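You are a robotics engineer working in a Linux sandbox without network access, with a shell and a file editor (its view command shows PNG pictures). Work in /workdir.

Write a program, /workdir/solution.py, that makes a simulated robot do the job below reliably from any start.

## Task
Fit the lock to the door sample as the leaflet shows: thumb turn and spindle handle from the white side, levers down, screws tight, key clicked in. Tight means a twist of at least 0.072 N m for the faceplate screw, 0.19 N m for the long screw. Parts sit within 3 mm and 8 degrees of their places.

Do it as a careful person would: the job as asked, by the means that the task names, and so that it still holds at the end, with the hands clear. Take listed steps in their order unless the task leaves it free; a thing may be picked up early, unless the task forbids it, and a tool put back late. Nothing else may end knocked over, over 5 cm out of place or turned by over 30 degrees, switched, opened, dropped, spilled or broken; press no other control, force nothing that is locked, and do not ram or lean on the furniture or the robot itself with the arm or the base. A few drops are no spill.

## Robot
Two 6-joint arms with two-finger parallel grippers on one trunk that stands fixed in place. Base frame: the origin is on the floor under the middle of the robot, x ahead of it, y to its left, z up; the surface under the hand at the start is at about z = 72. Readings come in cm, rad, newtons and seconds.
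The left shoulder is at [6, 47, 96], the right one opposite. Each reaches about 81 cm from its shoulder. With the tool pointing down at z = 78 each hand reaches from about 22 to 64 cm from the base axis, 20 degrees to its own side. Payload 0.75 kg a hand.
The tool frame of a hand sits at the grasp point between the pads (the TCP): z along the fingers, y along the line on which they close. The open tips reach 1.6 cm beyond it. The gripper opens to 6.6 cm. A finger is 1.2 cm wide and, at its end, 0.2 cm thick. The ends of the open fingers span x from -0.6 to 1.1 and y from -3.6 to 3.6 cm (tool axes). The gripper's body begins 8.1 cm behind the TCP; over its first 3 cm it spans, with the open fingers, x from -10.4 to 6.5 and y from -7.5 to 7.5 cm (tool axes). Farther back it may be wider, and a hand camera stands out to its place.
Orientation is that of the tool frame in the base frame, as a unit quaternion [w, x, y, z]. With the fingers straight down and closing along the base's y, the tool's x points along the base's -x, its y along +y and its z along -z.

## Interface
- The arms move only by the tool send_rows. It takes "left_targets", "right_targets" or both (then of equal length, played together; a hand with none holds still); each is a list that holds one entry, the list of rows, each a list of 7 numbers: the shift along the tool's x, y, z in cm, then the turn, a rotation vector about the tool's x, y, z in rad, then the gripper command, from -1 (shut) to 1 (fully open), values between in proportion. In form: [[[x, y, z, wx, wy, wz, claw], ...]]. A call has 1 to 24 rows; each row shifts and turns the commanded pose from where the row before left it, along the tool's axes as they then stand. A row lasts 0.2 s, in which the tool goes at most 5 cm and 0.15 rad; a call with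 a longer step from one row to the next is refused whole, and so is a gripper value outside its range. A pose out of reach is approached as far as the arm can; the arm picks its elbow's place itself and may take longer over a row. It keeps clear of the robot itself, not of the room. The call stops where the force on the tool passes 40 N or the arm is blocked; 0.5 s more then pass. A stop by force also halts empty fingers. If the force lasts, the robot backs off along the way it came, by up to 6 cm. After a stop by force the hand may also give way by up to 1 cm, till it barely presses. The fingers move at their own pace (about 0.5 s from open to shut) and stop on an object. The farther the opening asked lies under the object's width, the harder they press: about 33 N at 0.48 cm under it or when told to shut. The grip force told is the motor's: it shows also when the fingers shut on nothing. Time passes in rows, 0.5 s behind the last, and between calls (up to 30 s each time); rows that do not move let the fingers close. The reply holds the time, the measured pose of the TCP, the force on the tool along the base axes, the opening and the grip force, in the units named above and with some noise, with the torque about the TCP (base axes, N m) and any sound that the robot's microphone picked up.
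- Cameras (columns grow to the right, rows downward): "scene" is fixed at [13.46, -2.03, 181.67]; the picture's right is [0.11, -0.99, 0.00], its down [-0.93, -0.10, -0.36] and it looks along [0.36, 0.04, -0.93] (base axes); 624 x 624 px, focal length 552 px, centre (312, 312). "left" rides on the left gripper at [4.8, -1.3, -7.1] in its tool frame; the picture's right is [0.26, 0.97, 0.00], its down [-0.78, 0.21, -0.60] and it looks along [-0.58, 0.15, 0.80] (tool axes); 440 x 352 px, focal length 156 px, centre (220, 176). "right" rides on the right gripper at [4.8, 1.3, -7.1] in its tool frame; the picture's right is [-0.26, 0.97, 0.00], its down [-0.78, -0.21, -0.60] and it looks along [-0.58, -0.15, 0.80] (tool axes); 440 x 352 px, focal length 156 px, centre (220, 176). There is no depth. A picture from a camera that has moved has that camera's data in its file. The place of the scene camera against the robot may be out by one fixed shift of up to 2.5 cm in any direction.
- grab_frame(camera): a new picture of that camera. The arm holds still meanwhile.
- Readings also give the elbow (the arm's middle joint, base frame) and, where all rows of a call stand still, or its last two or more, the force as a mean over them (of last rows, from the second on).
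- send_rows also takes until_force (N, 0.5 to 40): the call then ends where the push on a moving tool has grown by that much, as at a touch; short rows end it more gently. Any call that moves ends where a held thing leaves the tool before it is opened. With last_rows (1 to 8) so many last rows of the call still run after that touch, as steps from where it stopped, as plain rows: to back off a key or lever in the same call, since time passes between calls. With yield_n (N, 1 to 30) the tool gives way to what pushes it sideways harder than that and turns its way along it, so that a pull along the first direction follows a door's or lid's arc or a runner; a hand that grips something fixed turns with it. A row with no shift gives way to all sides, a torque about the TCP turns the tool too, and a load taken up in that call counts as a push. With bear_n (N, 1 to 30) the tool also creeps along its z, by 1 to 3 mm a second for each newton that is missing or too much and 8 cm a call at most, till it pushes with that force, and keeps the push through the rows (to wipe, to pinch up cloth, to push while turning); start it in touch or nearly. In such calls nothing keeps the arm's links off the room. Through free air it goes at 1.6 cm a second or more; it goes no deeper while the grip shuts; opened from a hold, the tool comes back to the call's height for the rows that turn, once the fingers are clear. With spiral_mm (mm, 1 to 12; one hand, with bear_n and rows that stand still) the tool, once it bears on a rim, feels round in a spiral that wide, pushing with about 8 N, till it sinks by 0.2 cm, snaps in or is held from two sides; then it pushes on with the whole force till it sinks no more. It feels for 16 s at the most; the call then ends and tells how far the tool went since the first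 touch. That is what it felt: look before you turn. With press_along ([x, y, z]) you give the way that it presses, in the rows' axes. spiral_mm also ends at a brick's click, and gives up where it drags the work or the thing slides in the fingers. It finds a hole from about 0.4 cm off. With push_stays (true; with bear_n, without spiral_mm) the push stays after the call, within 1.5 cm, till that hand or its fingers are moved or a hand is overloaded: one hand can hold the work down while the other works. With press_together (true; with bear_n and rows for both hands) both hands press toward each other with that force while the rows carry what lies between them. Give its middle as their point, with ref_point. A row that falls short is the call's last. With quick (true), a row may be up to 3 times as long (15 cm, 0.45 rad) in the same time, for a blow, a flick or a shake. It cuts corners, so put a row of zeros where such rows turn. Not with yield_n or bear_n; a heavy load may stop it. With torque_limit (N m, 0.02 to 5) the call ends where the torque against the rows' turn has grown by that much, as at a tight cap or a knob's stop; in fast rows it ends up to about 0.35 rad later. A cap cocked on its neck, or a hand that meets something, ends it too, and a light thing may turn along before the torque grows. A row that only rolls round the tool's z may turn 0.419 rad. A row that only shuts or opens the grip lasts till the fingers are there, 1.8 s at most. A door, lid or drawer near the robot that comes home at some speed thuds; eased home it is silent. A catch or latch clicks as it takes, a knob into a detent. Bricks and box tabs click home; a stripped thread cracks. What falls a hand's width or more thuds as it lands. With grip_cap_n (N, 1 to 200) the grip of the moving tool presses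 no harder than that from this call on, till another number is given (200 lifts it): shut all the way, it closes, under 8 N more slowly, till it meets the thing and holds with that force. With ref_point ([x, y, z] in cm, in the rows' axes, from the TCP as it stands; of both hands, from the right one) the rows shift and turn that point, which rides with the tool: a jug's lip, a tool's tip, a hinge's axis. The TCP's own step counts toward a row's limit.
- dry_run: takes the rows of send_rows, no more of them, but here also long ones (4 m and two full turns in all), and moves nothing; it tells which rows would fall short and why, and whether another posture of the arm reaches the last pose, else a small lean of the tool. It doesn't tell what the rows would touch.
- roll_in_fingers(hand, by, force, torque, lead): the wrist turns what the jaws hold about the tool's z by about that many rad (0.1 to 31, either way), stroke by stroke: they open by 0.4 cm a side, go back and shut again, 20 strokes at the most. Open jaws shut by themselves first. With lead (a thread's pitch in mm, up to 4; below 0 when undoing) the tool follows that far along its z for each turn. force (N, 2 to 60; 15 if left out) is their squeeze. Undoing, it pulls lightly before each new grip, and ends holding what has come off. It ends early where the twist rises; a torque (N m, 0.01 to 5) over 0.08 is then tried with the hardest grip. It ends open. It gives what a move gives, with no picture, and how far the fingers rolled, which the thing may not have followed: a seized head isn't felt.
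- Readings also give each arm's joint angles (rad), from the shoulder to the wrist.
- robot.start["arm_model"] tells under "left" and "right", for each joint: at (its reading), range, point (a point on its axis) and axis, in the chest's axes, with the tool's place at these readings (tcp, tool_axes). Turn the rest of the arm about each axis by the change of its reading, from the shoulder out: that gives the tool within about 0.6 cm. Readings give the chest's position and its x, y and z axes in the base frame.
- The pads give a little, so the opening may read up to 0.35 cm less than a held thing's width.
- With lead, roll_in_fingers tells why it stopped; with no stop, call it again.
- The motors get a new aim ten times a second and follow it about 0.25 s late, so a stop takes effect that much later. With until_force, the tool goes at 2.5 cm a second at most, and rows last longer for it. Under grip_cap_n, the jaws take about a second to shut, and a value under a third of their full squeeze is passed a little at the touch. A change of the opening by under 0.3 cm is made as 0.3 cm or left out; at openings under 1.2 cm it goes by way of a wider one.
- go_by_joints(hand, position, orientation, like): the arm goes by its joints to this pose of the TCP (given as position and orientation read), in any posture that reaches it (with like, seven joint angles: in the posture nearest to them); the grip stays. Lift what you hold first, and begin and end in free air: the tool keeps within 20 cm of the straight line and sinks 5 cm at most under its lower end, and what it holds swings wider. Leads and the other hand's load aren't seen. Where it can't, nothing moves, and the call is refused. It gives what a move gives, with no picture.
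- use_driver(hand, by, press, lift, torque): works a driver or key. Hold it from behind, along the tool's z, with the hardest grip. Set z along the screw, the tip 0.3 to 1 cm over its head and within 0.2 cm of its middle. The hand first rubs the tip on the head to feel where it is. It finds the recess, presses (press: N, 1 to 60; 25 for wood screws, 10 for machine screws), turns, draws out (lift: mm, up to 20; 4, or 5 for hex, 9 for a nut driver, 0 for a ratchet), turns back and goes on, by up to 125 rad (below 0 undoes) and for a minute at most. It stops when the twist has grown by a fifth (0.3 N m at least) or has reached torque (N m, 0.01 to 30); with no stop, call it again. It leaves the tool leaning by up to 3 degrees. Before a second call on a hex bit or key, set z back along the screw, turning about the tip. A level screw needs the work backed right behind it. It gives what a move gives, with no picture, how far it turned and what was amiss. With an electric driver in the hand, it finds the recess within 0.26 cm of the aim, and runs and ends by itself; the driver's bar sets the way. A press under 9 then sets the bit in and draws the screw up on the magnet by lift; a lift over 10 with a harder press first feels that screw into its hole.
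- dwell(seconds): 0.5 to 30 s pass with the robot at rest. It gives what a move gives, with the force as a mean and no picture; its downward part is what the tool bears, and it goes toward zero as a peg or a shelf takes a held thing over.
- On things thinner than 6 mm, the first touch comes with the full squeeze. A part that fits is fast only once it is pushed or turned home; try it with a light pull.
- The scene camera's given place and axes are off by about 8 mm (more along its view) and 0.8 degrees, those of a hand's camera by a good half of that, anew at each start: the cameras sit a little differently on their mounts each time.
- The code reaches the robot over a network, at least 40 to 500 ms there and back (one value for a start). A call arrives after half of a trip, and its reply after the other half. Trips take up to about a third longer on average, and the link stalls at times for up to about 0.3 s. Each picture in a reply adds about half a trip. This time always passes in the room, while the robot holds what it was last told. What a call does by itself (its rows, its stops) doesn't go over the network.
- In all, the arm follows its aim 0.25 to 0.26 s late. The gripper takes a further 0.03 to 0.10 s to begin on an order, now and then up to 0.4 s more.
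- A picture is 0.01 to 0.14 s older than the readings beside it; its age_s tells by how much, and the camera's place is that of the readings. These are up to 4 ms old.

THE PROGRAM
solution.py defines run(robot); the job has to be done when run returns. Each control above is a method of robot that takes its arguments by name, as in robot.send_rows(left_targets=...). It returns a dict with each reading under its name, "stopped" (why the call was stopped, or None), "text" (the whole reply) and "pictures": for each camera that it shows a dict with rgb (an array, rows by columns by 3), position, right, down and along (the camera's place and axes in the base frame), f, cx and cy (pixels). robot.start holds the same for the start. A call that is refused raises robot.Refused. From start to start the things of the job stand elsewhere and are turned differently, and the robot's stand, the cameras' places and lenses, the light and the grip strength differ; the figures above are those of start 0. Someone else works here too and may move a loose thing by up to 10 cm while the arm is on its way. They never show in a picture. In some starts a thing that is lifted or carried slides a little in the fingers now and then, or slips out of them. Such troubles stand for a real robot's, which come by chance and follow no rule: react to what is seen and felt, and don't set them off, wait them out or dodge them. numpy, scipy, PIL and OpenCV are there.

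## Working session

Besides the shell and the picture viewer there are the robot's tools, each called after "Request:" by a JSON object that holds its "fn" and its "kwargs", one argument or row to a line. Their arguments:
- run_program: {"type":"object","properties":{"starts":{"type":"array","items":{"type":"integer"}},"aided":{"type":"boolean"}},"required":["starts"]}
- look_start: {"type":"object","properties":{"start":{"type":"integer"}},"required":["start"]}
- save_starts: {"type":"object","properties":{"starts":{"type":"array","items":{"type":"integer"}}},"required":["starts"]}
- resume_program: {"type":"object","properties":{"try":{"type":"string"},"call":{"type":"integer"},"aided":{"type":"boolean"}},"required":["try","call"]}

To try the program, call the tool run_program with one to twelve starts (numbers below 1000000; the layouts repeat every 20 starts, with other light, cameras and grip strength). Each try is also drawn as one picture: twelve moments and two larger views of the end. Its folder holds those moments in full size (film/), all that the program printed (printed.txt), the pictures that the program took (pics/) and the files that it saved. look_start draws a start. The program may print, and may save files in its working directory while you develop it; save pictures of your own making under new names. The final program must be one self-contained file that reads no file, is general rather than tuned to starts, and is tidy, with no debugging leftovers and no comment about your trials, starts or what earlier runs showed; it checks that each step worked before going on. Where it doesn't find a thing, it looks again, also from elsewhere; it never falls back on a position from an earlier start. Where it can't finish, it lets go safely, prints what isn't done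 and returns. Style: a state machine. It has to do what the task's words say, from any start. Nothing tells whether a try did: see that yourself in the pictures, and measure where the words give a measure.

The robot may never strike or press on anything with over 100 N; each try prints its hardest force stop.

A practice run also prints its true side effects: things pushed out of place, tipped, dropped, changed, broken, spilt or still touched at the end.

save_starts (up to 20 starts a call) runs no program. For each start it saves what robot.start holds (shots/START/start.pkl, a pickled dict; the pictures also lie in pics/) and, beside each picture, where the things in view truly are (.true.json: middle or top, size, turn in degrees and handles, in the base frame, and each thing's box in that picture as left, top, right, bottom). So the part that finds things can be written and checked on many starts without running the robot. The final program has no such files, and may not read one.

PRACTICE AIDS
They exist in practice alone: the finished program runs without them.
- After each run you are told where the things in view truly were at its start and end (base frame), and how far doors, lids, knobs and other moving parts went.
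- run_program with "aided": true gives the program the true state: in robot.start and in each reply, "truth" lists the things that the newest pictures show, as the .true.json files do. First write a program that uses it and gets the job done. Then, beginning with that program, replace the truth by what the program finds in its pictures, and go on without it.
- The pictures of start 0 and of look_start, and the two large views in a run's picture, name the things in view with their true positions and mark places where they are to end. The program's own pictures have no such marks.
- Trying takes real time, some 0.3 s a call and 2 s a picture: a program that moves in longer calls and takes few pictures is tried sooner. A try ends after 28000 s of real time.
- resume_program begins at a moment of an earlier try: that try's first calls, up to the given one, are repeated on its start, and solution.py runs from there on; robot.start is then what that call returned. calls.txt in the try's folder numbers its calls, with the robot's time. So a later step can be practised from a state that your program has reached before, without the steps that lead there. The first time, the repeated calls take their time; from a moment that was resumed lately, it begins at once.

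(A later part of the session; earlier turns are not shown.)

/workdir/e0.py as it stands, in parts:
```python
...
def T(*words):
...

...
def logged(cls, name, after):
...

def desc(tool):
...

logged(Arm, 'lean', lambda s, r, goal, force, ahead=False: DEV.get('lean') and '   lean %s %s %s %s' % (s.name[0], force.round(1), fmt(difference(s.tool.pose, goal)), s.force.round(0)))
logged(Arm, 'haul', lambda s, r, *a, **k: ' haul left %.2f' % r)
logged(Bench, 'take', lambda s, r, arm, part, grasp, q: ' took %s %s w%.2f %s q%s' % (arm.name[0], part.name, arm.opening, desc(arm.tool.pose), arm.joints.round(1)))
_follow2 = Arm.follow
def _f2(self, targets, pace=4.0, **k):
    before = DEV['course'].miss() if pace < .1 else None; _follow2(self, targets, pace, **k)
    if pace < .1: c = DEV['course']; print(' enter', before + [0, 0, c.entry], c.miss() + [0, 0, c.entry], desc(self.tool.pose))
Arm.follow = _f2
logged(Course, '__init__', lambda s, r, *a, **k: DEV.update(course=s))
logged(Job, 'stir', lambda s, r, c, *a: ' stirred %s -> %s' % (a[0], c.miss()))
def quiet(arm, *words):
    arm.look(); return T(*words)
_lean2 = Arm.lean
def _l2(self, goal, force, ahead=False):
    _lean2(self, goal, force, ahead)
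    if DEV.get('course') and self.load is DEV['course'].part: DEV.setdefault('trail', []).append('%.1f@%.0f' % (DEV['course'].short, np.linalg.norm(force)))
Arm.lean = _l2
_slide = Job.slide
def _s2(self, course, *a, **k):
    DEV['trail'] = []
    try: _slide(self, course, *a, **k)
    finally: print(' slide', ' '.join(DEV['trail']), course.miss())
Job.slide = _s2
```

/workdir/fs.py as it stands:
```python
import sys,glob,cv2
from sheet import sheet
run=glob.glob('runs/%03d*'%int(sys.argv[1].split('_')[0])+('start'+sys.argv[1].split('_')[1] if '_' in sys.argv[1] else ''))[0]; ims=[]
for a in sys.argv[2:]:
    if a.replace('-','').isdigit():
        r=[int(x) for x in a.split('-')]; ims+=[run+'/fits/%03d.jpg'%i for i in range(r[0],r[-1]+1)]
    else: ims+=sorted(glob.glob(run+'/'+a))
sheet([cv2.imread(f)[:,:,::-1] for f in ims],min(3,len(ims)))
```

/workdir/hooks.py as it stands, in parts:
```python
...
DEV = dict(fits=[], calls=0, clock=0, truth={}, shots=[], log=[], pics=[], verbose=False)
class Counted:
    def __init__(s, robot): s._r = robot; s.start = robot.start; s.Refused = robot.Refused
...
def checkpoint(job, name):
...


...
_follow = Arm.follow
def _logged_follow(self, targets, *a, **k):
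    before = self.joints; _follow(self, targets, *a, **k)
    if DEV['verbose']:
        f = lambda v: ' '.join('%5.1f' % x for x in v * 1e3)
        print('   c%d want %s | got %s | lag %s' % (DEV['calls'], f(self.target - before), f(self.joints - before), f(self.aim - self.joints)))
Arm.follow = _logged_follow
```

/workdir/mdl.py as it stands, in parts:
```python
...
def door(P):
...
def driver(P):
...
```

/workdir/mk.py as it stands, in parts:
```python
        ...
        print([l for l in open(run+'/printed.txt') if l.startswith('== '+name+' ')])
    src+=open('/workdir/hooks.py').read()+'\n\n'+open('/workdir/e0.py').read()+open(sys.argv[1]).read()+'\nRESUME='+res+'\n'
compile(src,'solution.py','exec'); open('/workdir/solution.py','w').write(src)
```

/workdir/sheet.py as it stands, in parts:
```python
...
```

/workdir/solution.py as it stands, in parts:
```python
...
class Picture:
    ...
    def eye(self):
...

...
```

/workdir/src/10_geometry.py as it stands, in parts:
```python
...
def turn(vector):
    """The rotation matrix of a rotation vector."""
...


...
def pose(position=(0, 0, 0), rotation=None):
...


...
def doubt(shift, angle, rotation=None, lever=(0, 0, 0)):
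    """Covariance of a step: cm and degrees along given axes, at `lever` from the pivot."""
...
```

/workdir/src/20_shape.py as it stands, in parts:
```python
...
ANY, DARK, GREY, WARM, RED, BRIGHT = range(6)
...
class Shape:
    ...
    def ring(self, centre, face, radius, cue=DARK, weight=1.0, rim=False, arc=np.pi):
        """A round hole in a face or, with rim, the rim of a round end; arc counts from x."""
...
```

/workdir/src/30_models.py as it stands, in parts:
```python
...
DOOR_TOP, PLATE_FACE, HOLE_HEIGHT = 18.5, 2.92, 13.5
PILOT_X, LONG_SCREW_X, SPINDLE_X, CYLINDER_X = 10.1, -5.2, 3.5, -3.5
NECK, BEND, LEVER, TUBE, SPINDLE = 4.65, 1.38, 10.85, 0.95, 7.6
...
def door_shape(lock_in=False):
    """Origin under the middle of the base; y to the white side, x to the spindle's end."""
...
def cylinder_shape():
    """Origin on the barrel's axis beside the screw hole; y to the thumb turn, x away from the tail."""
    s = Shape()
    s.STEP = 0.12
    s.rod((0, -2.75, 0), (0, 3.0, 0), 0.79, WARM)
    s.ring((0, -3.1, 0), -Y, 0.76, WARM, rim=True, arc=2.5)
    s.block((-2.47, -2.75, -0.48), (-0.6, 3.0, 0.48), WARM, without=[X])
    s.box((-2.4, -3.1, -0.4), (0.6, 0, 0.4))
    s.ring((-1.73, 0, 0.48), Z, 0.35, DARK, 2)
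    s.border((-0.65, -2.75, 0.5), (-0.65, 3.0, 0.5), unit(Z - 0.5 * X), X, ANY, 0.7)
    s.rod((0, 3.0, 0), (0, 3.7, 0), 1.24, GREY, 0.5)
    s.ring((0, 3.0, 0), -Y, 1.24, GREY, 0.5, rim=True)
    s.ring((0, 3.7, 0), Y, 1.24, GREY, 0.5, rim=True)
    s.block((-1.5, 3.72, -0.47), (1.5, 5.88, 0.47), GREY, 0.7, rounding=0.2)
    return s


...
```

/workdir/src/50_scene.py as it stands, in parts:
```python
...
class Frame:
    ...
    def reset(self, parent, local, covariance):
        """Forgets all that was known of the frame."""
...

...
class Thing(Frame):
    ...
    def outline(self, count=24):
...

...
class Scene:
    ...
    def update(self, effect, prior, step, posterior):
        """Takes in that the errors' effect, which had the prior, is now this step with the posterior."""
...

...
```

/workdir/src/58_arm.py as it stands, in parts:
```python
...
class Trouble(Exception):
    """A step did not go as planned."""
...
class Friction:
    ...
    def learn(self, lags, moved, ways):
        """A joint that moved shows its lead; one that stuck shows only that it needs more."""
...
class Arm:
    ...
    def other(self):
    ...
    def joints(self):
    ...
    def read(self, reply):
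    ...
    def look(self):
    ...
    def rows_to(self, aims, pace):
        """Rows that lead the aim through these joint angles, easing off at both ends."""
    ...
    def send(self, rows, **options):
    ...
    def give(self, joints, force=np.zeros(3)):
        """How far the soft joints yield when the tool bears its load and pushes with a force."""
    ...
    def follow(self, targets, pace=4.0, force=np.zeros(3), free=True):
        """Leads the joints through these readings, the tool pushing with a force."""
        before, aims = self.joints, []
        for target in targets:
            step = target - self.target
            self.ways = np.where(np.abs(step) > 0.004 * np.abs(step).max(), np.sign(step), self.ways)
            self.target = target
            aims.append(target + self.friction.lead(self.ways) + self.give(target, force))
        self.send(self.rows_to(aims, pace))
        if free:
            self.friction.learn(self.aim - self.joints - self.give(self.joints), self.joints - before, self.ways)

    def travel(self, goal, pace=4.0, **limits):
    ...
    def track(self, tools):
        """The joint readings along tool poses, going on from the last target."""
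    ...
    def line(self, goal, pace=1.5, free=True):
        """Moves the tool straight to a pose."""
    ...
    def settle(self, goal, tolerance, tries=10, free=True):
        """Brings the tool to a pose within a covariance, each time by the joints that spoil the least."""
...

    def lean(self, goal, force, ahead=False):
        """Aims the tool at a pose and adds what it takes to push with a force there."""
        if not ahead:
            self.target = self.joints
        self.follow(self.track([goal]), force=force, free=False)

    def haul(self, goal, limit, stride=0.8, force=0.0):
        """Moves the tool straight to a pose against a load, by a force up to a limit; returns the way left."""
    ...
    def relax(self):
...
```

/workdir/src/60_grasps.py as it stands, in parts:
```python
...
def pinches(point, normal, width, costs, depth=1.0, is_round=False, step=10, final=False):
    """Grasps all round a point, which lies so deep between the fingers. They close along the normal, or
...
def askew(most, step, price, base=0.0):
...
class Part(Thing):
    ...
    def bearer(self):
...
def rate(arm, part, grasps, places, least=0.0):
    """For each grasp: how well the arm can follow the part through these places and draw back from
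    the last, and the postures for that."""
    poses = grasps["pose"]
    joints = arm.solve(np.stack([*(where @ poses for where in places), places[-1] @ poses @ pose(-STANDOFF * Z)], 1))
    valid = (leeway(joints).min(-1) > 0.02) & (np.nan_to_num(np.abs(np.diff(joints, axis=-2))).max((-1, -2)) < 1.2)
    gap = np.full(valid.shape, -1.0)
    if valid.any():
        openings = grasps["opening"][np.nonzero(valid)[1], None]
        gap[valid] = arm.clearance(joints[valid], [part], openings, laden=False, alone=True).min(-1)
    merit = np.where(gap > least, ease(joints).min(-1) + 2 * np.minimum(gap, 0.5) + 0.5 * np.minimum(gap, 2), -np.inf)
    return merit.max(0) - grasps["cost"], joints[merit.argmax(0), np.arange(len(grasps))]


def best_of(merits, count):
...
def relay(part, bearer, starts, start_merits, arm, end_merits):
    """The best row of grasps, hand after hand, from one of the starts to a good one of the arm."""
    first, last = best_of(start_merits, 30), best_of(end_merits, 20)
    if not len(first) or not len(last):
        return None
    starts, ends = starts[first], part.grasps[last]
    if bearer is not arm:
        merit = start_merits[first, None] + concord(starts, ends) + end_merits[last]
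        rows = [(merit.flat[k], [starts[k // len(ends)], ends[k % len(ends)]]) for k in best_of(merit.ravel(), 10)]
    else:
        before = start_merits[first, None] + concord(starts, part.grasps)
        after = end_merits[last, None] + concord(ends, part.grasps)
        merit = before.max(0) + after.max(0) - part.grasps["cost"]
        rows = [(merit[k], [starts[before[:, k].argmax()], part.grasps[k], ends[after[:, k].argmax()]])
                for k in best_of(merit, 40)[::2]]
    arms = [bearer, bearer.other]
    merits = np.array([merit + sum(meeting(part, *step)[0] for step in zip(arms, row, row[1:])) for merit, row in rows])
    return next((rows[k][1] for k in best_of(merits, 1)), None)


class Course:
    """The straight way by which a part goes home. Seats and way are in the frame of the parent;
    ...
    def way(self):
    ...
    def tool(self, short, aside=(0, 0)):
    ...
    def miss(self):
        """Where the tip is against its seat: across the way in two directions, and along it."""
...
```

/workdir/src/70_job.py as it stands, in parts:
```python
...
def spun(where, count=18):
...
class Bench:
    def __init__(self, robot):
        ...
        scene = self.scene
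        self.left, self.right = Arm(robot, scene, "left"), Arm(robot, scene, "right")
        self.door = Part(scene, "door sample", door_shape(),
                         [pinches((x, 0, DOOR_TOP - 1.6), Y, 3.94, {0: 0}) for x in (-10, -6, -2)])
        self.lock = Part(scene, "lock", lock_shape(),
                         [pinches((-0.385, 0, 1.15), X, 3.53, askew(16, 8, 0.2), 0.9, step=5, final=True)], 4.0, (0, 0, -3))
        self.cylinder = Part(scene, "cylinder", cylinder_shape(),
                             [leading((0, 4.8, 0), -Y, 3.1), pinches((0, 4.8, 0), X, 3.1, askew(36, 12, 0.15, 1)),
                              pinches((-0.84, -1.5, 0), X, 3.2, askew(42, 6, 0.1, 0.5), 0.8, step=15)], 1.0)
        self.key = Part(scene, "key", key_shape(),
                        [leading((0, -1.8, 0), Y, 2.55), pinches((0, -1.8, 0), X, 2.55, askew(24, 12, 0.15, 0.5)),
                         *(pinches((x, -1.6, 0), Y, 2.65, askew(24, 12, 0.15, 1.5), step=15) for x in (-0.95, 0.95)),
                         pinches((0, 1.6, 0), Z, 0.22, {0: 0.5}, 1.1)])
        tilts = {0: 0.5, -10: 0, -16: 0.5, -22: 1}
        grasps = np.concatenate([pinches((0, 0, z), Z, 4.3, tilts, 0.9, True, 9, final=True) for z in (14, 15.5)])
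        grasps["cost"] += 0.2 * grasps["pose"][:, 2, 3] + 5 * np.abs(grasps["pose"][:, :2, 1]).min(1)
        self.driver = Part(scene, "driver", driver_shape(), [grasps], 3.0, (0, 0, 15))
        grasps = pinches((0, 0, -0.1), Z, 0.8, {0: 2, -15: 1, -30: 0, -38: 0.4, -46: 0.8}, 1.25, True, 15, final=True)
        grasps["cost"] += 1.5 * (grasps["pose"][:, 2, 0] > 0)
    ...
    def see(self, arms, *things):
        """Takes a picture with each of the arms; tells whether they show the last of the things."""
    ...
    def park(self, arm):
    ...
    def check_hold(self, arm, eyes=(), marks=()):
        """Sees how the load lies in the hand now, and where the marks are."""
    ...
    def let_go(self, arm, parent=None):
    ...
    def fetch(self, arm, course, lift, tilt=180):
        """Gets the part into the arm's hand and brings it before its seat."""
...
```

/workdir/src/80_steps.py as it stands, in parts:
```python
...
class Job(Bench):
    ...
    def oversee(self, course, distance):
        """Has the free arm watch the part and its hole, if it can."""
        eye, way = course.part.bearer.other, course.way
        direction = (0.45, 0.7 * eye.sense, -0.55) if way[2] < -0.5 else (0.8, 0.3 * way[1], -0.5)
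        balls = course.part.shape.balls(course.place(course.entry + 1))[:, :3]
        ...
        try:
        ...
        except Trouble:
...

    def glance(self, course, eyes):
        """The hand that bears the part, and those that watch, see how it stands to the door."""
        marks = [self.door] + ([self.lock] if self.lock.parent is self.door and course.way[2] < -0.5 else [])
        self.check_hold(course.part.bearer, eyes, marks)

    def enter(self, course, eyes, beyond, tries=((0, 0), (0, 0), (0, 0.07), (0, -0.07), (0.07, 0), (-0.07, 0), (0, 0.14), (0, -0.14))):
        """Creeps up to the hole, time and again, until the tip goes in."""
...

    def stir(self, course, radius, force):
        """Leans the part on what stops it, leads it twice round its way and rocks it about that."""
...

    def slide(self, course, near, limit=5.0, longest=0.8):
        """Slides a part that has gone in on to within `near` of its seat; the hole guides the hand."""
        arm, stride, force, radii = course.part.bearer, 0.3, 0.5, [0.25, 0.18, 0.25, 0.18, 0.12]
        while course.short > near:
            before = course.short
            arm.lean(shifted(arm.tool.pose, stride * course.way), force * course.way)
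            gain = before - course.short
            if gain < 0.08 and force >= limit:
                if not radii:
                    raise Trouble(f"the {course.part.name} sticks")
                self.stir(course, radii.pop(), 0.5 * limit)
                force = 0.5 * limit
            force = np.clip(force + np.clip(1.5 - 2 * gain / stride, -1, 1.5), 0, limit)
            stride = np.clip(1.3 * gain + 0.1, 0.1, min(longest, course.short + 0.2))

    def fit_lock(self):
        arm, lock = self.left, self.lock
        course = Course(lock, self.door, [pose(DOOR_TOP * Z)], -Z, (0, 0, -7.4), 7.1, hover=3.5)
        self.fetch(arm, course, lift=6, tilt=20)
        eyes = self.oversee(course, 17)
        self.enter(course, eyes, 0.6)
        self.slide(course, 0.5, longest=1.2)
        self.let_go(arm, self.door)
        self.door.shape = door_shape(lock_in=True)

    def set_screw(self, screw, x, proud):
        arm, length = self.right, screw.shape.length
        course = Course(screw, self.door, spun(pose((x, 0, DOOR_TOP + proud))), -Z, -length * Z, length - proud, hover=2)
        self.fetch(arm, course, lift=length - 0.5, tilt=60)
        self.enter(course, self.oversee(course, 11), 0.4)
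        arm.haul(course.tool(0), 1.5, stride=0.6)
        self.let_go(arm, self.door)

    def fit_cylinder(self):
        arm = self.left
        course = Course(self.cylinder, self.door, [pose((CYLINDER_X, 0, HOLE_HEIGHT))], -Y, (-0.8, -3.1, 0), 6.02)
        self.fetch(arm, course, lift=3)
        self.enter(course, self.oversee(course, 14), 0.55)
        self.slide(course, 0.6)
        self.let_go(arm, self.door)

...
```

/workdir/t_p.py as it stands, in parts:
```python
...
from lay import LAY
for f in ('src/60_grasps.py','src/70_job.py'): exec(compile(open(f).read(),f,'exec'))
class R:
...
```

Request:
{"fn": "resume_program", "kwargs": {
  "try": "044_start13",
  "call": 87,
  "aided": true
}}

```text
start 13: the program ran to its end; ended at 322 s after 81 calls; force stops 0; side effects: none; picture: runs/052_start13/film.png
truly, at the start (base frame, cm): mortise lock middle [55.0, 16.9, 77.5], turned -77.0 degrees; lock cylinder middle [58.9, 38.3, 74.5], turned 167.0 degrees; spindle handle middle [39.2, 31.4, 72.9], turned -8.0 degrees; socket handle middle [52.8, -22.2, 72.9], turned -16.0 degrees; door key middle [70.2, -19.8, 74.4], turned -86.0 degrees; faceplate screw middle [48.0, -34.1, 76.8], turned -104.0 degrees; faceplate screw middle [47.0, -38.0, 76.8], turned -104.0 degrees; long screw middle [46.1, -41.9, 75.4], turned -104.0 degrees; door sample middle [57.0, -5.0, 81.2], turned -90.0 degrees; screw stand middle [47.0, -38.0, 74.2], turned -104.0 degrees; electric cross screwdriver middle [64.8, -35.8, 87.9], turned -71.0 degrees; lock holder middle [55.0, 16.9, 74.0], turned -77.0 degrees
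truly, at the end (base frame, cm): mortise lock middle [53.0, -4.7, 87.7], turned -89.0 degrees; lock cylinder middle [58.9, 38.3, 74.5], turned 167.0 degrees; spindle handle middle [56.6, -2.1, 80.5], turned -89.0 degrees; socket handle middle [52.8, -22.2, 72.9], turned -16.0 degrees; door key middle [70.2, -19.8, 74.4], turned -86.0 degrees; screw stand middle [47.0, -38.0, 74.2], turned -104.0 degrees; electric cross screwdriver middle [64.8, -35.8, 87.9], turned -71.0 degrees; cylinder rest middle [58.6, 37.2, 73.0], turned -126.0 degrees
truly, parts that move: way bar (green end pushed in: it drives in; red: o slides from -5 (shut) to 5 (open) mm: 5 at the start, 5 to 5 on the way, 5 at the end
  fit0 c89 l spindle handle 0.62/248 [0.02 -0.06 0.06 | -0.2 0.1 0.4] chi 1.1
  fit1 c92 l spindle handle 0.60/266 [-0.06 -0.03 -0.01 | -0.1 -0.1 -0.2] chi 1.0
  fit2 c94 l spindle handle 0.62/281 [0.00 -0.01 0.03 | -0.0 0.0 -0.0] chi 0.7
 took l spindle handle w1.82 -142/90u q[ 0.3  0.5  2.2 -0.1  0.5  0.2]
  fit3 c98 l spindle handle 0.79/249 [-0.01 -0.03 0.02 | -0.2 -0.1 -0.3] chi 0.5
  fit4 c104 rl spindle handle 0.80/349 [0.02 0.05 -0.02 | 0.0 -0.1 -0.0] chi 0.8
  fit6 c107 rl spindle handle 0.80/363 [-0.01 -0.01 -0.05 | -0.0 0.0 -0.0] chi 1.0
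 took r spindle handle w1.60 88/36u q[0.7 0.8 1.  0.9 0.9 0.6]
  fit8 c114 rl spindle handle 0.81/371 [0.01 -0.04 0.00 | 0.2 -0.4 0.8] chi 1.8
  fit10 c121 lr spindle handle 0.77/239 [0.09 0.16 0.15 | -0.2 0.0 -0.4] chi 2.1
  fit12 c124 lr spindle handle 0.80/257 [0.04 0.05 0.01 | -0.1 -0.1 -0.1] chi 1.3
 took l spindle handle w1.72 -40/12u q[ 1.1  0.5  1.4  1.2 -0.4  1.6]
  fit14 c131 lr spindle handle 0.80/270 [0.03 -0.03 -0.03 | 0.1 -0.0 -0.2] chi 0.8
  fit16 c137 lr door sample 0.83/605 [-0.11 -0.15 0.05 | -0.1 0.1 -0.1] chi 3.6
  fit18 c137 lr spindle handle 0.72/314 [-0.01 -0.03 -0.05 | 0.3 -0.0 -0.1] chi 2.2
  fit20 c140 lr door sample 0.82/619 [0.01 0.01 -0.02 | 0.1 -0.0 -0.1] chi 1.4
  fit22 c140 lr spindle handle 0.77/323 [-0.00 -0.00 -0.01 | -0.0 0.0 -0.1] chi 1.3
 enter [-0.14 -0.01 -0.23] [ 0.03 -0.    0.52] -88/34u
 stirred 0.12 -> [-0.22 -0.73 -0.85]
 stirred 0.18 -> [-0.48 -0.78 -0.48]
 slide 6.6@0 5.8@0 5.0@0 4.2@0 3.4@0 2.5@0 1.7@0 1.3@0 1.1@1 1.0@1 1.0@2 1.0@4 1.0@5 0.8@4 0.8@5 0.8@5 [-0.48 -0.78 -0.48]
[([56.6, -2.1, 80.5], -89.0, 87), ([53.0, -4.6, 81.2], -89.0, 0)]
== spindle  call 168  t=322.0  cpu 19
cpu 19
```

View /workdir/runs/052_start13/film.png

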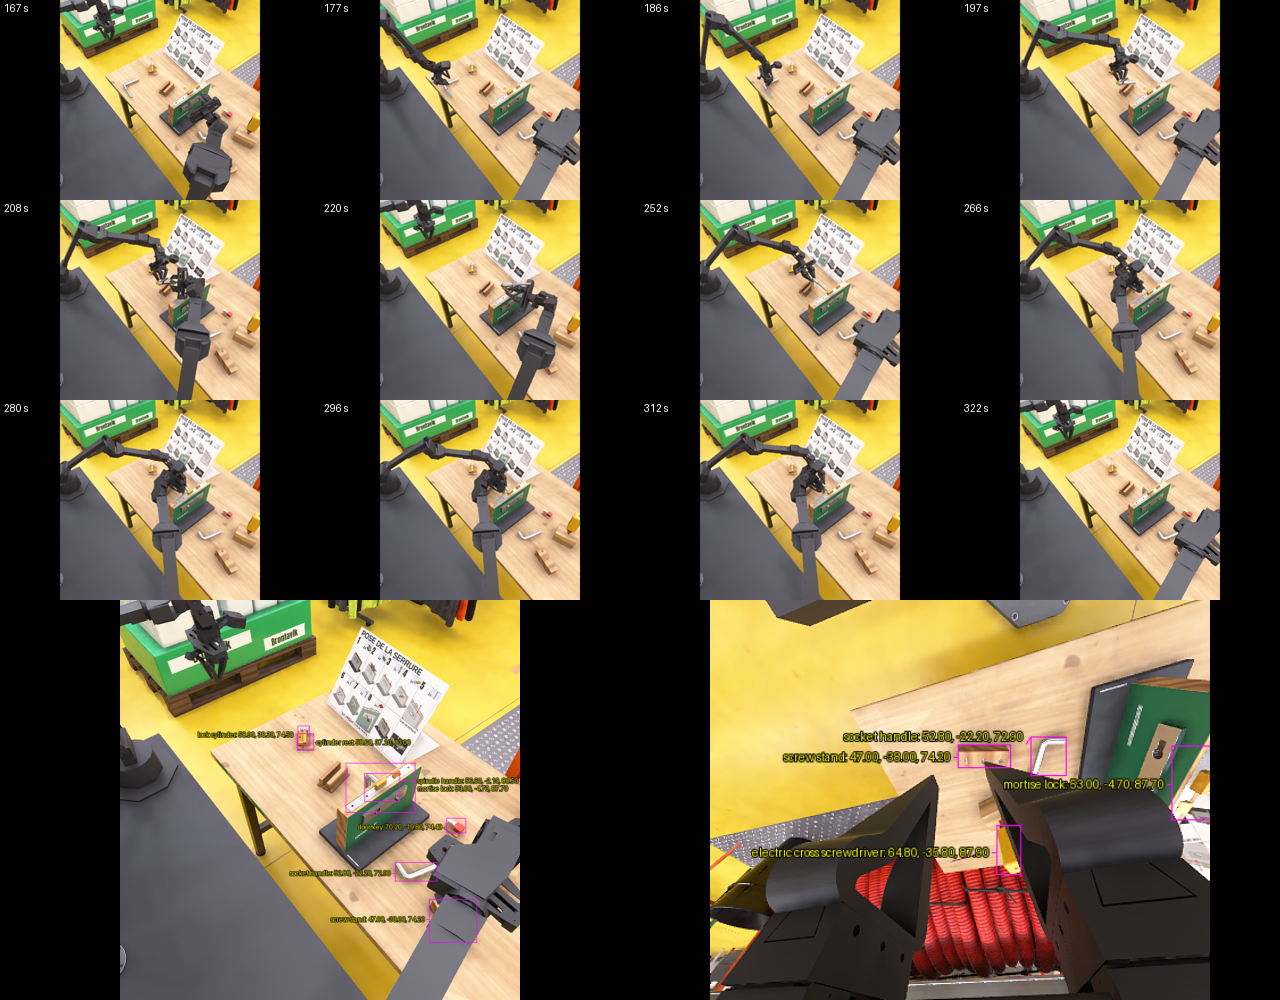

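```bash
cd /workdir && python3 fs.py 52 6-7 12-15 21-23; ls runs/052_start13/film; tail -32 runs/052_start13/calls.txt | cut -c1-150
```

```text
00_167s.png
01_177s.png
02_186s.png
03_197s.png
04_208s.png
05_220s.png
06_252s.png
07_266s.png
08_280s.png
09_296s.png
10_312s.png
11_322s.png
137 258.7 s grab_frame
138 262.3 s send_rows
139 262.6 s grab_frame
140 262.8 s grab_frame
141 265.9 s send_rows
142 266.9 s send_rows
143 270.4 s send_rows
144 271.4 s send_rows
145 272.4 s send_rows
146 273.4 s send_rows
147 274.5 s send_rows
148 275.7 s send_rows
149 276.9 s send_rows
150 278.1 s send_rows
151 279.2 s send_rows
152 280.2 s send_rows
153 281.2 s send_rows
154 282.2 s send_rows
155 283.3 s send_rows
156 284.3 s send_rows
157 289.7 s send_rows
158 293.5 s send_rows
159 294.8 s send_rows
160 295.8 s send_rows
161 296.6 s send_rows
162 302.0 s send_rows
163 307.3 s send_rows
164 308.7 s send_rows
165 309.9 s send_rows
166 311.5 s send_rows
167 316.9 s send_rows
168 322.0 s send_rows
```

View /workdir/v/a.png

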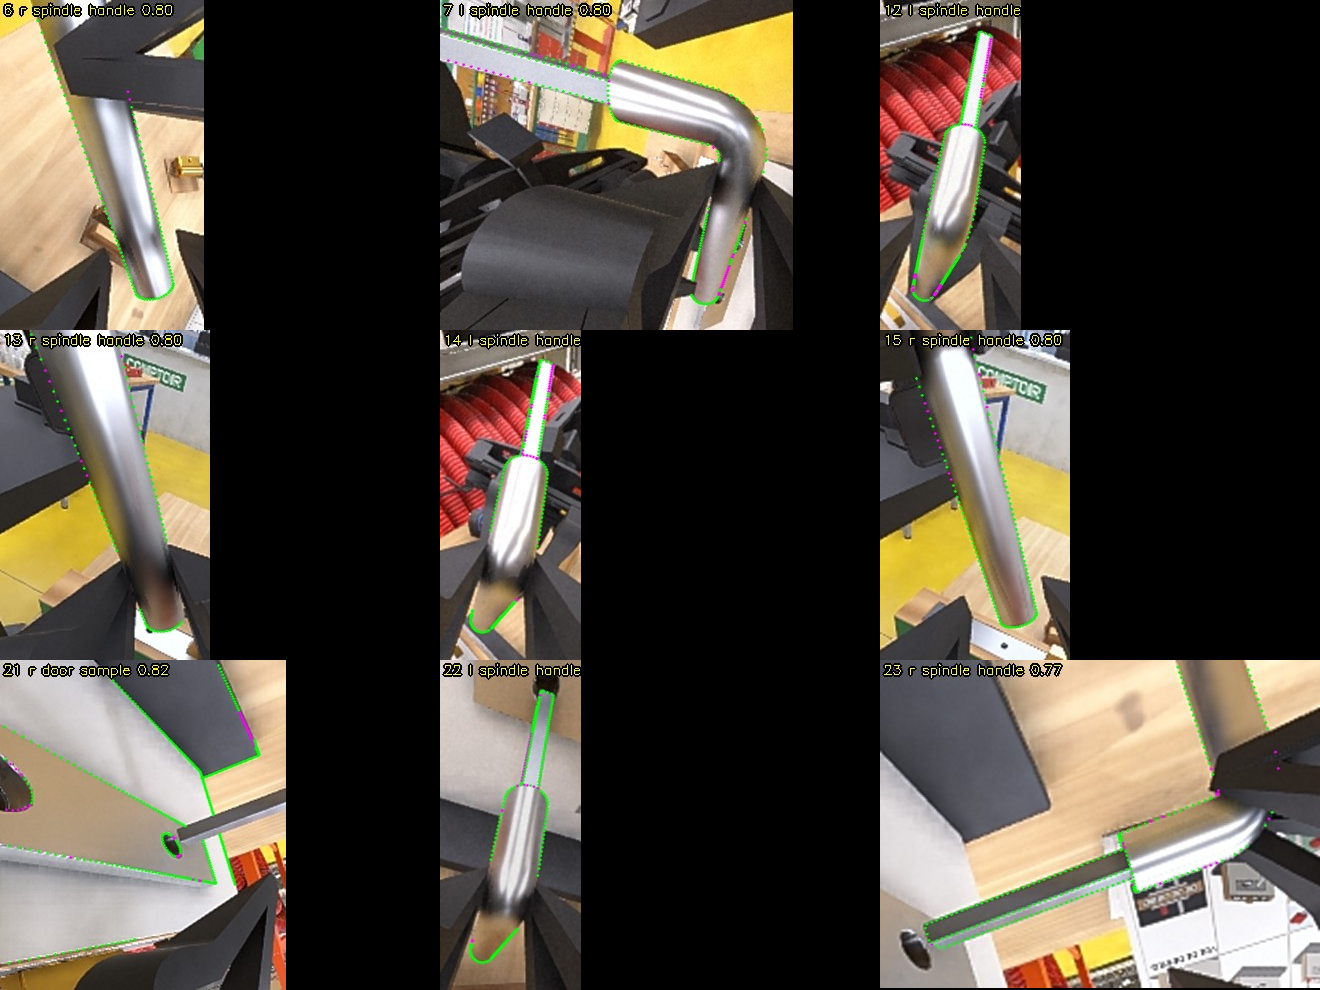

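```bash
cd /workdir
ls old; cat old/e6.py | head -60; grep -n "def touch" -A28 old/e0_a.py; grep -n "def drive" -A30 old/*.py | head -70
```

```text
e0_a.py
e1.py
e10.py
e2.py
e3.py
e4.py
e5.py
e6.py
e7.py
e8.py
e9.py
lib0.py
src_051
src_a
t1.py
t10.py
t11.py
t12.py
t2.py
t3.py
t4.py
t5.py
t6.py
t7.py
t8.py
t9.py
t_mont.py
def develop(job):
    arm, eye, door, lock, driver = job.right, job.left, job.door, job.lock, job.driver
    s = job.screws[0]; s.reset(door, pose((-PILOT_X, 0, DOOR_TOP + .9)), doubt(.04, [2, 2, 0])); job.screws[1].known = False
    home(eye); get_driver(job)
    where, q = job.stance(arm, spun(s.pose @ pose((0, 0, 2)))); print(q); arm.travel(q, tilt=25)
    eye.travel(eye.vantage(place(s.pose, [(0, 0, 8), (0, 0, 0), (2, 0, -1), (-2, 0, -1)]), [.5, -.7, -.4], 12))
    checkpoint(job, 'driverover')
    at = lambda h: upright(s.pose @ pose((0, 0, h)), driver.pose) @ inverse(driver.local)
    for h in (1, .2):
        job.see(eye, door, lock, s, driver)
        tol = doubt([.05, .05, .15], [1.2, 1.2, 10], lever=arm.tool.pose[:3, 3] - driver.pose[:3, 3]); c = DEV['calls']
        arm.line(at(h)); print(arm.settle(at(h), tol), DEV['calls'] - c, fmt(difference(at(h), arm.tool.pose)))
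    checkpoint(job, 'driveron')
    rel = lambda: fmt(difference(driver.pose, upright(s.pose, driver.pose)))
    def show(tag):
        zoom(eye, s.pose[:3, 3], 'z%03d' % DEV['calls']); L = DEV['last']; sc = [t for t in L if t['name'] == 'faceplate screw' and t['centre'][0] < 50]; sh = [t for t in L if 'shaft' in t['name']]
        print(tag, rel(), arm.force, arm.torque, [(t['centre'], t['yaw'], t['tilt']) for t in sc], [[v for k, v in t.items() if k not in ('centre', 'name', 'size', 'foot_top_z', 'box')][2:4] for t in sh], DEV['clock'])
    for f in (0, 0, 4, 8, 12, 15, 15, 15, 15, 15, 15):
        arm.lean(at(min(-.2, (driver.pose[2, 3] - s.pose[2, 3]) - .05)), -f * Z, ahead=True); show(f)
142:def touch(job, arm, thing, point, way, spread=(0, 20, 35)):
143-    F = axes(way, Z)
144-    opts = [(a, b, r) for a in spread for b in range(0, 360, 45) for r in range(0, 360, 30)]
145-    tips = []
146-    for a, b, r in opts:
147-        R = F @ turn(Z * b * DEG) @ turn(X * a * DEG) @ turn(Z * r * DEG); tips.append(pose(point - R @ [.35, 0, 1.7], R))
148-    grasp, standoff = job.choose(arm, thing, tips, 0.0, prefer=np.array([-.04 * a for a, b, r in opts]), back=3)
149-    arm.grip(0); arm.travel(standoff); job.see(arm, job.door)
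150-    arm.line(shifted(thing.pose @ grasp, -.7 * thing.pose[:3, :3] @ way)); arm.line(thing.pose @ grasp, free=False)
151-    return thing.pose @ grasp
```

```bash
cd /workdir && python3 - <<'E'
s=open('src/80_steps.py').read()
a=s.index("    def slide(self")
s=s[:a]+'''    def slide(self, course, near, limit=5.0, longest=0.8):
        """Slides a part that has gone in on to within `near` of its seat."""
        arm, stride, force, radii = course.part.bearer, 0.3, 0.5, [0.25, 0.18, 0.25, 0.18, 0.12]
        while course.short > near:
            before = course.short
            arm.lean(course.tool(before - stride), force * course.way)
            gain = before - course.short
            if gain < 0.08 and force >= limit:
                if not radii:
                    raise Trouble(f"the {course.part.name} sticks")
                self.stir(course, radii.pop(), 0.5 * limit)
                force = 0.5 * limit
            force = np.clip(force + np.clip(1.5 - 2 * gain / stride, -1, 1.5), 0, limit)
            stride = np.clip(1.3 * gain + 0.1, 0.1, min(longest, course.short + 0.2))

    def press(self, course, forces, backed=False):
        """Pushes a part home by growing forces, the other hand pushing back if asked; ends at a click."""
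        arm, back = course.part.bearer, course.part.bearer.other.tool.pose
        for force in forces:
            if backed:
                arm.other.lean(back, (2 - force) * course.way)
            if "click" in arm.lean(course.tool(course.short - 0.1), force * course.way):
                return True
        return False

    def fit_lock(self):
        arm, lock = self.left, self.lock
        course = Course(lock, self.door, [pose(DOOR_TOP * Z)], -Z, (0, 0, -7.4), 7.1, hover=3.5)
        self.fetch(arm, course, lift=6, tilt=20)
        eyes = self.oversee(course, 17)
        self.enter(course, eyes, 0.6)
        self.slide(course, 0.5, longest=1.2)
        self.let_go(arm, self.door)
        self.door.shape = door_shape(lock_in=True)
        lock.reset(self.door, course.seat, doubt([0.08, 0.06, 0.05], [0.5, 0.1, 0.2]))

    def set_screw(self, screw, x, proud):
        arm, length = self.right, screw.shape.length
        course = Course(screw, self.door, spun(pose((x, 0, DOOR_TOP + proud + 0.2))), -Z, -length * Z, length - proud - 0.2, hover=2)
        self.fetch(arm, course, lift=length - 0.5, tilt=60)
        eyes = self.oversee(course, 11)
        self.enter(course, eyes, 0.4)
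        arm.haul(course.tool(0), 1.5, stride=0.6)
        self.let_go(arm, self.door)
        screw.reset(self.door, pose((x, 0, DOOR_TOP + proud)), doubt([0.05, 0.05, 0.2], [1, 1, 0]))
        if not self.see(eyes, self.door, screw):
            raise Trouble(f"the {screw.name} does not stand in its hole")

    def drive(self, screw):
        arm = self.right
        course = Course(self.driver, screw, spun(np.eye(4)), -Z, (0, 0, 0), 0, hover=3)
        self.fetch(arm, course, lift=8, tilt=25)
        eyes = self.oversee(course, 12)
        for height in (1, 0.25):
            self.glance(course, eyes)
            arm.line(course.tool(height))
        arm.settle(course.tool(0.25), doubt([0.05, 0.05, 0.15], [1.2, 1.2, 10], lever=arm.tool.pose[:3, 3] - self.driver.pose[:3, 3]))
        clicked = self.press(course, (0, 4, 8, 12) + (15,) * 8)
        arm.relax()
        arm.line(course.tool(2.5), free=False)
        screw.reset(self.door, pose((*screw.local[:2, 3], DOOR_TOP + 0.4)), doubt([0.05, 0.05, 0.2], [1, 1, 0]))
        self.see(eyes, self.door, screw)
        if not clicked:
            raise Trouble(f"the {screw.name} is not tight")

    def stow_driver(self):
        arm = self.right
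        course = Course(self.driver, self.block, [pose(0.6 * Z)], -Z, (0, 0, 0), 6.4)
        self.fetch(arm, course, lift=8, tilt=25)
        self.enter(course, [], 0.6)
        self.slide(course, 0.2, longest=1.2)
        self.let_go(arm)

    def fit_cylinder(self):
        arm = self.left
        course = Course(self.cylinder, self.door, [pose((CYLINDER_X, 0, HOLE_HEIGHT))], -Y, (-0.8, -3.1, 0), 6.02)
        self.fetch(arm, course, lift=3)
        eyes = self.oversee(course, 14)
        self.enter(course, eyes, 0.55)
        self.slide(course, 0.6)
        self.press(course, (2, 4, 6, 8))
        self.let_go(arm, self.door)
        self.see([arm, *eyes], self.door, self.cylinder)

    def fit_spindle(self):
        arm = self.left
        course = Course(self.spindle, self.door, [pose((SPINDLE_X, PLATE_FACE, HOLE_HEIGHT))], -Y, -SPINDLE * Y, SPINDLE)
        self.fetch(arm, course, lift=6)
        eyes = self.oversee(course, 14)
        self.enter(course, eyes, 0.55)
        self.slide(course, 1.2)
        self.press(course, (2, 4, 6, 8, 10))
        self.let_go(arm, self.door)
        self.see([arm, *eyes], self.door, self.spindle)

    def fit_socket(self):
        arm = self.right
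        course = Course(self.socket, self.spindle, [pose(-2 * PLATE_FACE * Y, turn(np.pi * Z))], Y, (0, 0, 0), 1.76)
        self.fetch(arm, course, lift=6)
        eyes = self.oversee(course, 12)
        self.enter(course, eyes, 0.5)
        return course

    def fit_key(self):
        arm = self.right
        course = Course(self.key, self.cylinder, [pose(-3.1 * Y)], Y, 2.6 * Y, 2.6)
        self.fetch(arm, course, lift=3)
        eyes = self.oversee(course, 10)
        self.enter(course, eyes, 0.5)
        return course
'''
s=s.replace('''        marks = [self.door] + ([self.lock] if self.lock.parent is self.door and course.way[2] < -0.5 else [])
        self.check_hold(course.part.bearer, eyes, marks)
''','''        marks = [self.door] * (course.parent.parent is self.door) + [course.parent]
        if self.lock.parent is self.door and course.way[2] < -0.5 and self.door in marks:
            marks.insert(1, self.lock)
        self.check_hold(course.part.bearer, eyes, marks)
''')
s=s.replace("direction = (0.45, 0.7 * eye.sense, -0.55) if way[2] < -0.5 else (0.8, 0.3 * way[1], -0.5)","direction = (0.45, 0.7 * eye.sense, -0.5) if way[2] < -0.5 else (0.8, 0.3 * way[1], -0.5)")
open('src/80_steps.py','w').write(s)

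s=open('src/58_arm.py').read()
s=s.replace('''        self.send(self.rows_to(aims, pace))
        if free:
            self.friction.learn(self.aim - self.joints - self.give(self.joints), self.joints - before, self.ways)
''','''        text = self.send(self.rows_to(aims, pace))["text"]
        if free:
            self.friction.learn(self.aim - self.joints - self.give(self.joints), self.joints - before, self.ways)
        return text
''')
s=s.replace('''    def lean(self, goal, force, ahead=False):
        """Aims the tool at a pose and adds what it takes to push with a force there."""
        if not ahead:
            self.target = self.joints
        self.follow(self.track([goal]), force=force, free=False)
''','''    def lean(self, goal, force):
        """Aims the tool at a pose and adds what it takes to push with a force there; returns the reply's text."""
        self.target = self.joints
        return self.follow(self.track([goal]), force=force, free=False)
''')
open('src/58_arm.py','w').write(s)

s=open('src/70_job.py').read()
s=s.replace('''pinches((-0.84, -1.5, 0), X, 3.2, askew(42, 6, 0.1, 0.5), 0.8, step=15)], 1.0)''','''*(pinches((-0.84, y, 0), X, 3.2, askew(42, 14, 0.1, 0.5), 0.8, step=15) for y in (-1.9, 1.7))], 1.0)''')
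s=s.replace('''*(pinches((x, -1.6, 0), Y, 2.65, askew(24, 12, 0.15, 1.5), step=15) for x in (-0.95, 0.95)),
                         pinches((0, 1.6, 0), Z, 0.22, {0: 0.5}, 1.1)])''','''pinches((0, -0.15, 0), Y, 5.4, askew(20, 10, 0.15, 2), 0.9, step=15),
                         *(pinches((0, y, 0), Z, 0.22, {0: 0.5}, 1.1, step=15) for y in (0.9, 1.6))])''')
s=s.replace('''grasps["cost"] += 0.2 * grasps["pose"][:, 2, 3] + 5 * np.abs(grasps["pose"][:, :2, 1]).min(1)''','''poses = grasps["pose"]
        grasps["cost"] += 0.2 * poses[:, 2, 3] + 5 * np.abs(poses[:, :2, 1]).min(1) + 1.5 * (poses[:, 2, 0] < 0)''')
open('src/70_job.py','w').write(s)
s=open('src/60_grasps.py').read()
s=s.replace("best_of(start_merits, 30), best_of(end_merits, 20)","best_of(start_merits, 80), best_of(end_merits, 20)")
open('src/60_grasps.py','w').write(s)
s=open('src/30_models.py').read()
s=s.replace('''    s.ring((-1.73, 0, 0.48), Z, 0.35, DARK, 2)
''','''    s.ring((-1.73, 0, 0.48), Z, 0.35, DARK, 2)
    s.outline([(-0.5, -3.1, -0.14), (0.5, -3.1, -0.14), (0.5, -3.1, 0.14), (-0.5, -3.1, 0.14)], -Y, DARK, 2)
''')
open('src/30_models.py','w').write(s)

s=open('e0.py').read()
a=s.index("logged(Arm, 'lean'")
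s=s[:a]+'''logged(Arm, 'haul', lambda s, r, *a, **k: ' haul left %.2f' % r)
logged(Bench, 'take', lambda s, r, arm, part, grasp, q: ' took %s %s w%.2f %s q%s' % (arm.name[0], part.name, arm.opening, desc(arm.tool.pose), arm.joints.round(1)))
_follow2 = Arm.follow
def _f2(self, targets, pace=4.0, **k):
    before = DEV['course'].miss() if pace < .1 else None; r = _follow2(self, targets, pace, **k)
    if pace < .1: c = DEV['course']; print(' enter', before + [0, 0, c.entry], c.miss() + [0, 0, c.entry], desc(self.tool.pose))
    return r
Arm.follow = _f2
logged(Course, '__init__', lambda s, r, *a, **k: DEV.update(course=s))
logged(Job, 'stir', lambda s, r, c, *a: ' stirred %s -> %s' % (a[0], c.miss()))
def quiet(arm, *words):
    arm.look(); return T(*words)
_lean2 = Arm.lean
def _l2(self, goal, force):
    r = _lean2(self, goal, force)
    if DEV.get('course') and self.load is DEV['course'].part:
        m = DEV['course'].miss(); DEV.setdefault('trail', []).append('%.2f@%.0f(%.0f,%.0f)' % (-m[2], np.linalg.norm(force), 10 * m[0], 10 * m[1]))
    return r
Arm.lean = _l2
def trailed(name):
    f = getattr(Job, name)
    def g(self, course, *a, **k):
        DEV['trail'] = []
        try: return f(self, course, *a, **k)
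        finally: print(' ' + name, ' '.join(DEV['trail']))
    setattr(Job, name, g)
trailed('slide'); trailed('press')
def stage(job, name, *words):
    print(T(*words)); job.park(job.left); job.park(job.right); checkpoint(job, name)
'''
open('e0.py','w').write(s)
s=open('hooks.py').read()
s=s.replace("before = self.joints; _follow(self, targets, *a, **k)","before = self.joints; r = _follow(self, targets, *a, **k)").replace("f(self.aim - self.joints)))\n","f(self.aim - self.joints)))\n    return r\n")
open('hooks.py','w').write(s)
E
cat > e1.py <<'E'
def develop(job):
    lock = job.lock; lock.reset(job.door, pose(DOOR_TOP * Z), doubt([0.08, 0.06, 0.05], [0.5, 0.1, 0.2]))
    for s, x in zip(job.screws, (-PILOT_X, PILOT_X)): job.set_screw(s, x, 0.9); print(T('faceplate'))
    stage(job, 'screws')
    for s in job.screws[:2]: job.drive(s); print(T('faceplate'))
    job.stow_driver(); stage(job, 'driven', 'electric')
E
python3 t_p.py 2 5 13 14 | cut -c1-250; python3 mk.py e1.py runs/044_start13/ck_lock.pkl
```

```text
 2 53  5|-108/35u 6.0 5.3|  98/30d 5.4 3.4|  31/10u 2.1 1.4|R -25/76u 3.2/3.2/3.1 -90/35u|R   7/45d 5.4/0.2/2.5  90/35u|R 122/90u -3/-8/-1 -90/35u|R 170/90u -3/-8/-1  90/35u 8s
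 5 53  5|-106/50u 5.6 5.1| -14/30d 5.5 3.6| 101/10u 0.9 2.1|-115/60u 2.5 4.5|NONE 0 42|R 110/90u -3/-8/-0 -90/50u|R  21/75d -2/-8/-1  90/45u 6s
13 53 -5| -77/30u 5.9 4.0|  76/30d 5.4 5.1|  28/10u 2.3 2.5| -99/59u 0.9 3.1|R   4/45d 5.4/0.2/2.5  90/35u|R 109/90u -3/-8/-1 -90/45u|R 164/90u -3/-8/-1  90/35u 10s
14 53  5|-115/50u 4.4 5.1| 117/30d 5.4 3.4|  54/10u 3.3 2.1| -90/60u 1.6 3.8|R  36/45d 5.4/0.2/2.5  90/35u|R 117/90u -3/-8/-1 -90/45u|R 148/90u -3/-8/-1  90/40u 6s
[75, 166, 869, 729, 640, 240, 1131, 1237]
['== lock  call 87  t=172.0  cpu 12\n']
```

Request:
{"fn": "resume_program", "kwargs": {
  "try": "044_start13",
  "call": 87,
  "aided": true
}}

```text
start 13: the program ran to its end; ended at 236 s after 38 calls; force stops 0; side effects: none; picture: runs/053_start13/film.png
truly, at the start (base frame, cm): mortise lock middle [55.0, 16.9, 77.5], turned -77.0 degrees; lock cylinder middle [58.9, 38.3, 74.5], turned 167.0 degrees; spindle handle middle [39.2, 31.4, 72.9], turned -8.0 degrees; socket handle middle [52.8, -22.2, 72.9], turned -16.0 degrees; door key middle [70.2, -19.8, 74.4], turned -86.0 degrees; faceplate screw middle [48.0, -34.1, 76.8], turned -104.0 degrees; faceplate screw middle [47.0, -38.0, 76.8], turned -104.0 degrees; long screw middle [46.1, -41.9, 75.4], turned -104.0 degrees; door sample middle [57.0, -5.0, 81.2], turned -90.0 degrees; screw stand middle [47.0, -38.0, 74.2], turned -104.0 degrees; electric cross screwdriver middle [64.8, -35.8, 87.9], turned -71.0 degrees; lock holder middle [55.0, 16.9, 74.0], turned -77.0 degrees
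truly, at the end (base frame, cm): mortise lock middle [53.0, -4.7, 87.7], turned -89.0 degrees; lock cylinder middle [58.9, 38.3, 74.5], turned 167.0 degrees; spindle handle middle [39.2, 31.4, 72.9], turned -8.0 degrees; socket handle middle [52.8, -22.2, 72.9], turned -16.0 degrees; door key middle [70.2, -19.8, 74.4], turned -86.0 degrees; faceplate screw middle [42.9, -4.8, 90.2], turned -109.0 degrees; faceplate screw middle [47.0, -38.0, 76.8], turned -104.0 degrees; long screw middle [46.1, -41.9, 75.4], turned -104.0 degrees; door sample middle [53.0, -4.6, 81.2], turned -89.0 degrees; lock holder middle [55.0, 16.9, 74.0], turned -76.0 degrees; screw stand middle [47.0, -38.0, 74.2], turned -104.0 degrees; key rest middle [70.2, -20.0, 73.0], turned -86.0 degrees; electric cross screwdriver middle [64.8, -35.8, 87.9], turned -71.0 degrees; way bar (green end pushed in: it drives in; red: o middle [64.4, -36.0, 82.8], slid to 0.5 (shut -0.5, open 0.5); cylinder rest middle [58.6, 37.2, 73.0], turned -126.0 degrees
truly, parts that move: way bar (green end pushed in: it drives in; red: o slides from -5 (shut) to 5 (open) mm: 5 at the start, 5 to 5 on the way, 5 at the end; electric cross screwdriver shaft turns from 0 (shut) to 360 (open) degrees: -0 at the start, -0 to -0 on the way, -0 at the end
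  fit0 c89 r screw stand 0.73/36 [0.23 -0.10 0.01 | -0.0 -0.0 -0.0] chi 0.6
  fit1 c89 r near screw 0.76/51 [-0.00 -0.00 0.01 | 0.1 -0.1 0.0] chi 0.3
  fit2 c92 r near screw 0.79/21 [-0.01 -0.02 0.00 | -0.0 0.0 0.0] chi 0.1
  fit3 c94 r near screw 0.80/24 [-0.00 -0.00 -0.00 | 0.0 -0.0 0.0] chi 0.0
 took r near screw w0.80 -14/29d q[ 0.6  0.6  2.3  1.  -0.9 -0.3]
  fit4 c99 r near screw 0.83/38 [0.03 0.00 0.11 | -1.9 0.4 -0.0] chi 1.1
  fit5 c103 r door sample 0.85/131 [0.01 -0.16 0.05 | -0.2 0.0 -0.1] chi 1.1
  fit6 c103 r lock 0.77/139 [-0.07 -0.08 -0.00 | -0.0 -0.1 0.0] chi 1.4
  fit7 c103 r near screw 0.85/38 [-0.03 0.03 -0.01 | -0.2 0.6 -0.0] chi 0.7
  fit8 c105 r door sample 0.86/140 [-0.02 0.02 0.01 | -0.1 0.0 -0.0] chi 1.1
  fit9 c105 r lock 0.74/107 [-0.02 0.01 0.01 | -0.0 -0.1 0.0] chi 0.7
  fit10 c105 r near screw 0.87/38 [-0.01 0.02 0.01 | -0.2 0.3 0.0] chi 0.4
 enter [ 0.11 -0.08 -0.23] [ 0.13 -0.06 -0.07] -17/28d
  fit11 c111 r door sample 0.84/139 [-0.04 -0.04 -0.04 | -0.1 0.0 -0.1] chi 1.1
  fit12 c111 r lock 0.76/109 [-0.02 -0.00 0.00 | 0.0 -0.1 0.0] chi 0.7
  fit13 c111 r near screw 0.88/39 [-0.02 0.02 0.00 | 0.1 0.3 -0.0] chi 0.4
 enter [ 0.07  0.03 -0.37] [ 0.16 -0.   -0.1 ] -17/28d
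  fit14 c117 r door sample 0.86/137 [-0.01 -0.01 0.01 | -0.1 0.1 -0.0] chi 0.7
  fit15 c117 r lock 0.77/120 [-0.00 -0.00 0.01 | -0.0 -0.0 0.0] chi 0.3
  fit16 c117 r near screw 0.88/39 [-0.01 0.01 -0.01 | 0.1 0.1 -0.0] chi 0.4
 enter [-0.03 -0.   -0.32] [-0.1   0.09  0.37] -17/28d
 haul left -0.09
Traceback (most recent call last):
  File "solution.py", line 1912, in run
  File "solution.py", line 2001, in develop
  File "solution.py", line 1747, in set_screw
  File "solution.py", line 1492, in see
  File "solution.py", line 1876, in _logged_sight
  File "solution.py", line 774, in sight
  File "solution.py", line 1873, in _kept_fit
  File "solution.py", line 763, in fit
ValueError: need at least one array to concatenate
cpu 9
```

```bash
cd /workdir && python3 - <<'E'
s=open('src/80_steps.py').read()
s=s.replace("if not self.see(eyes, self.door, screw):","if not self.see([arm, *eyes], self.door, screw):").replace("        self.see(eyes, self.door, screw)\n","        self.see([arm, *eyes], self.door, screw)\n")
a=s.index("    def enter(self"); b=s.index("    def stir(self")
s=s[:a]+'''    def enter(self, course, eyes, beyond):
        """Creeps up to the hole, time and again, until the tip goes in. Where a good aim fails, it aims aside."""
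        arm = course.part.bearer
        aims = [(0, 0), (0, 0), (0, 0.07), (0, -0.07), (0.07, 0), (-0.07, 0), (0, 0.14), (0, -0.14)]
        self.glance(course, eyes)
        for _ in range(16):
            aside = aims[0]
            arm.line(course.tool(course.entry + 1, aside))
            self.glance(course, eyes)
            for short in (0.6, 0.25):
                arm.follow(arm.track([course.tool(course.entry + short, aside)]))
            arm.follow(arm.track([course.tool(course.entry - beyond, aside)]), pace=0.06, free=False)
            if course.short < course.entry - 0.55 * beyond:
                return
            if np.linalg.norm(course.miss()[:2] - aside) < 0.09:
                aims.append(aims.pop(0))
            arm.lean(course.tool(course.entry + 0.3, aside), np.zeros(3))
        raise Trouble(f"the {course.part.name} does not go in")

'''+s[b:]
open('src/80_steps.py','w').write(s)
E
cat >> e0.py <<'E'
def _tr(self, *a):
    Exception.__init__(self, *a); print(' TROUBLE c%d' % DEV['calls'], *a)
Trouble.__init__ = _tr
_oversee = Job.oversee
def _ov(self, course, distance):
    r = _oversee(self, course, distance)
    if not r: checkpoint(self, 'blind%d' % DEV['calls'])
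    return r
Job.oversee = _ov
E
sed -i 's/^    lock = job.lock;/    DEV["fitlog"] = False; lock = job.lock;/' e1.py; python3 mk.py e1.py runs/044_start13/ck_lock.pkl
```

```text
['== lock  call 87  t=172.0  cpu 12\n']
```

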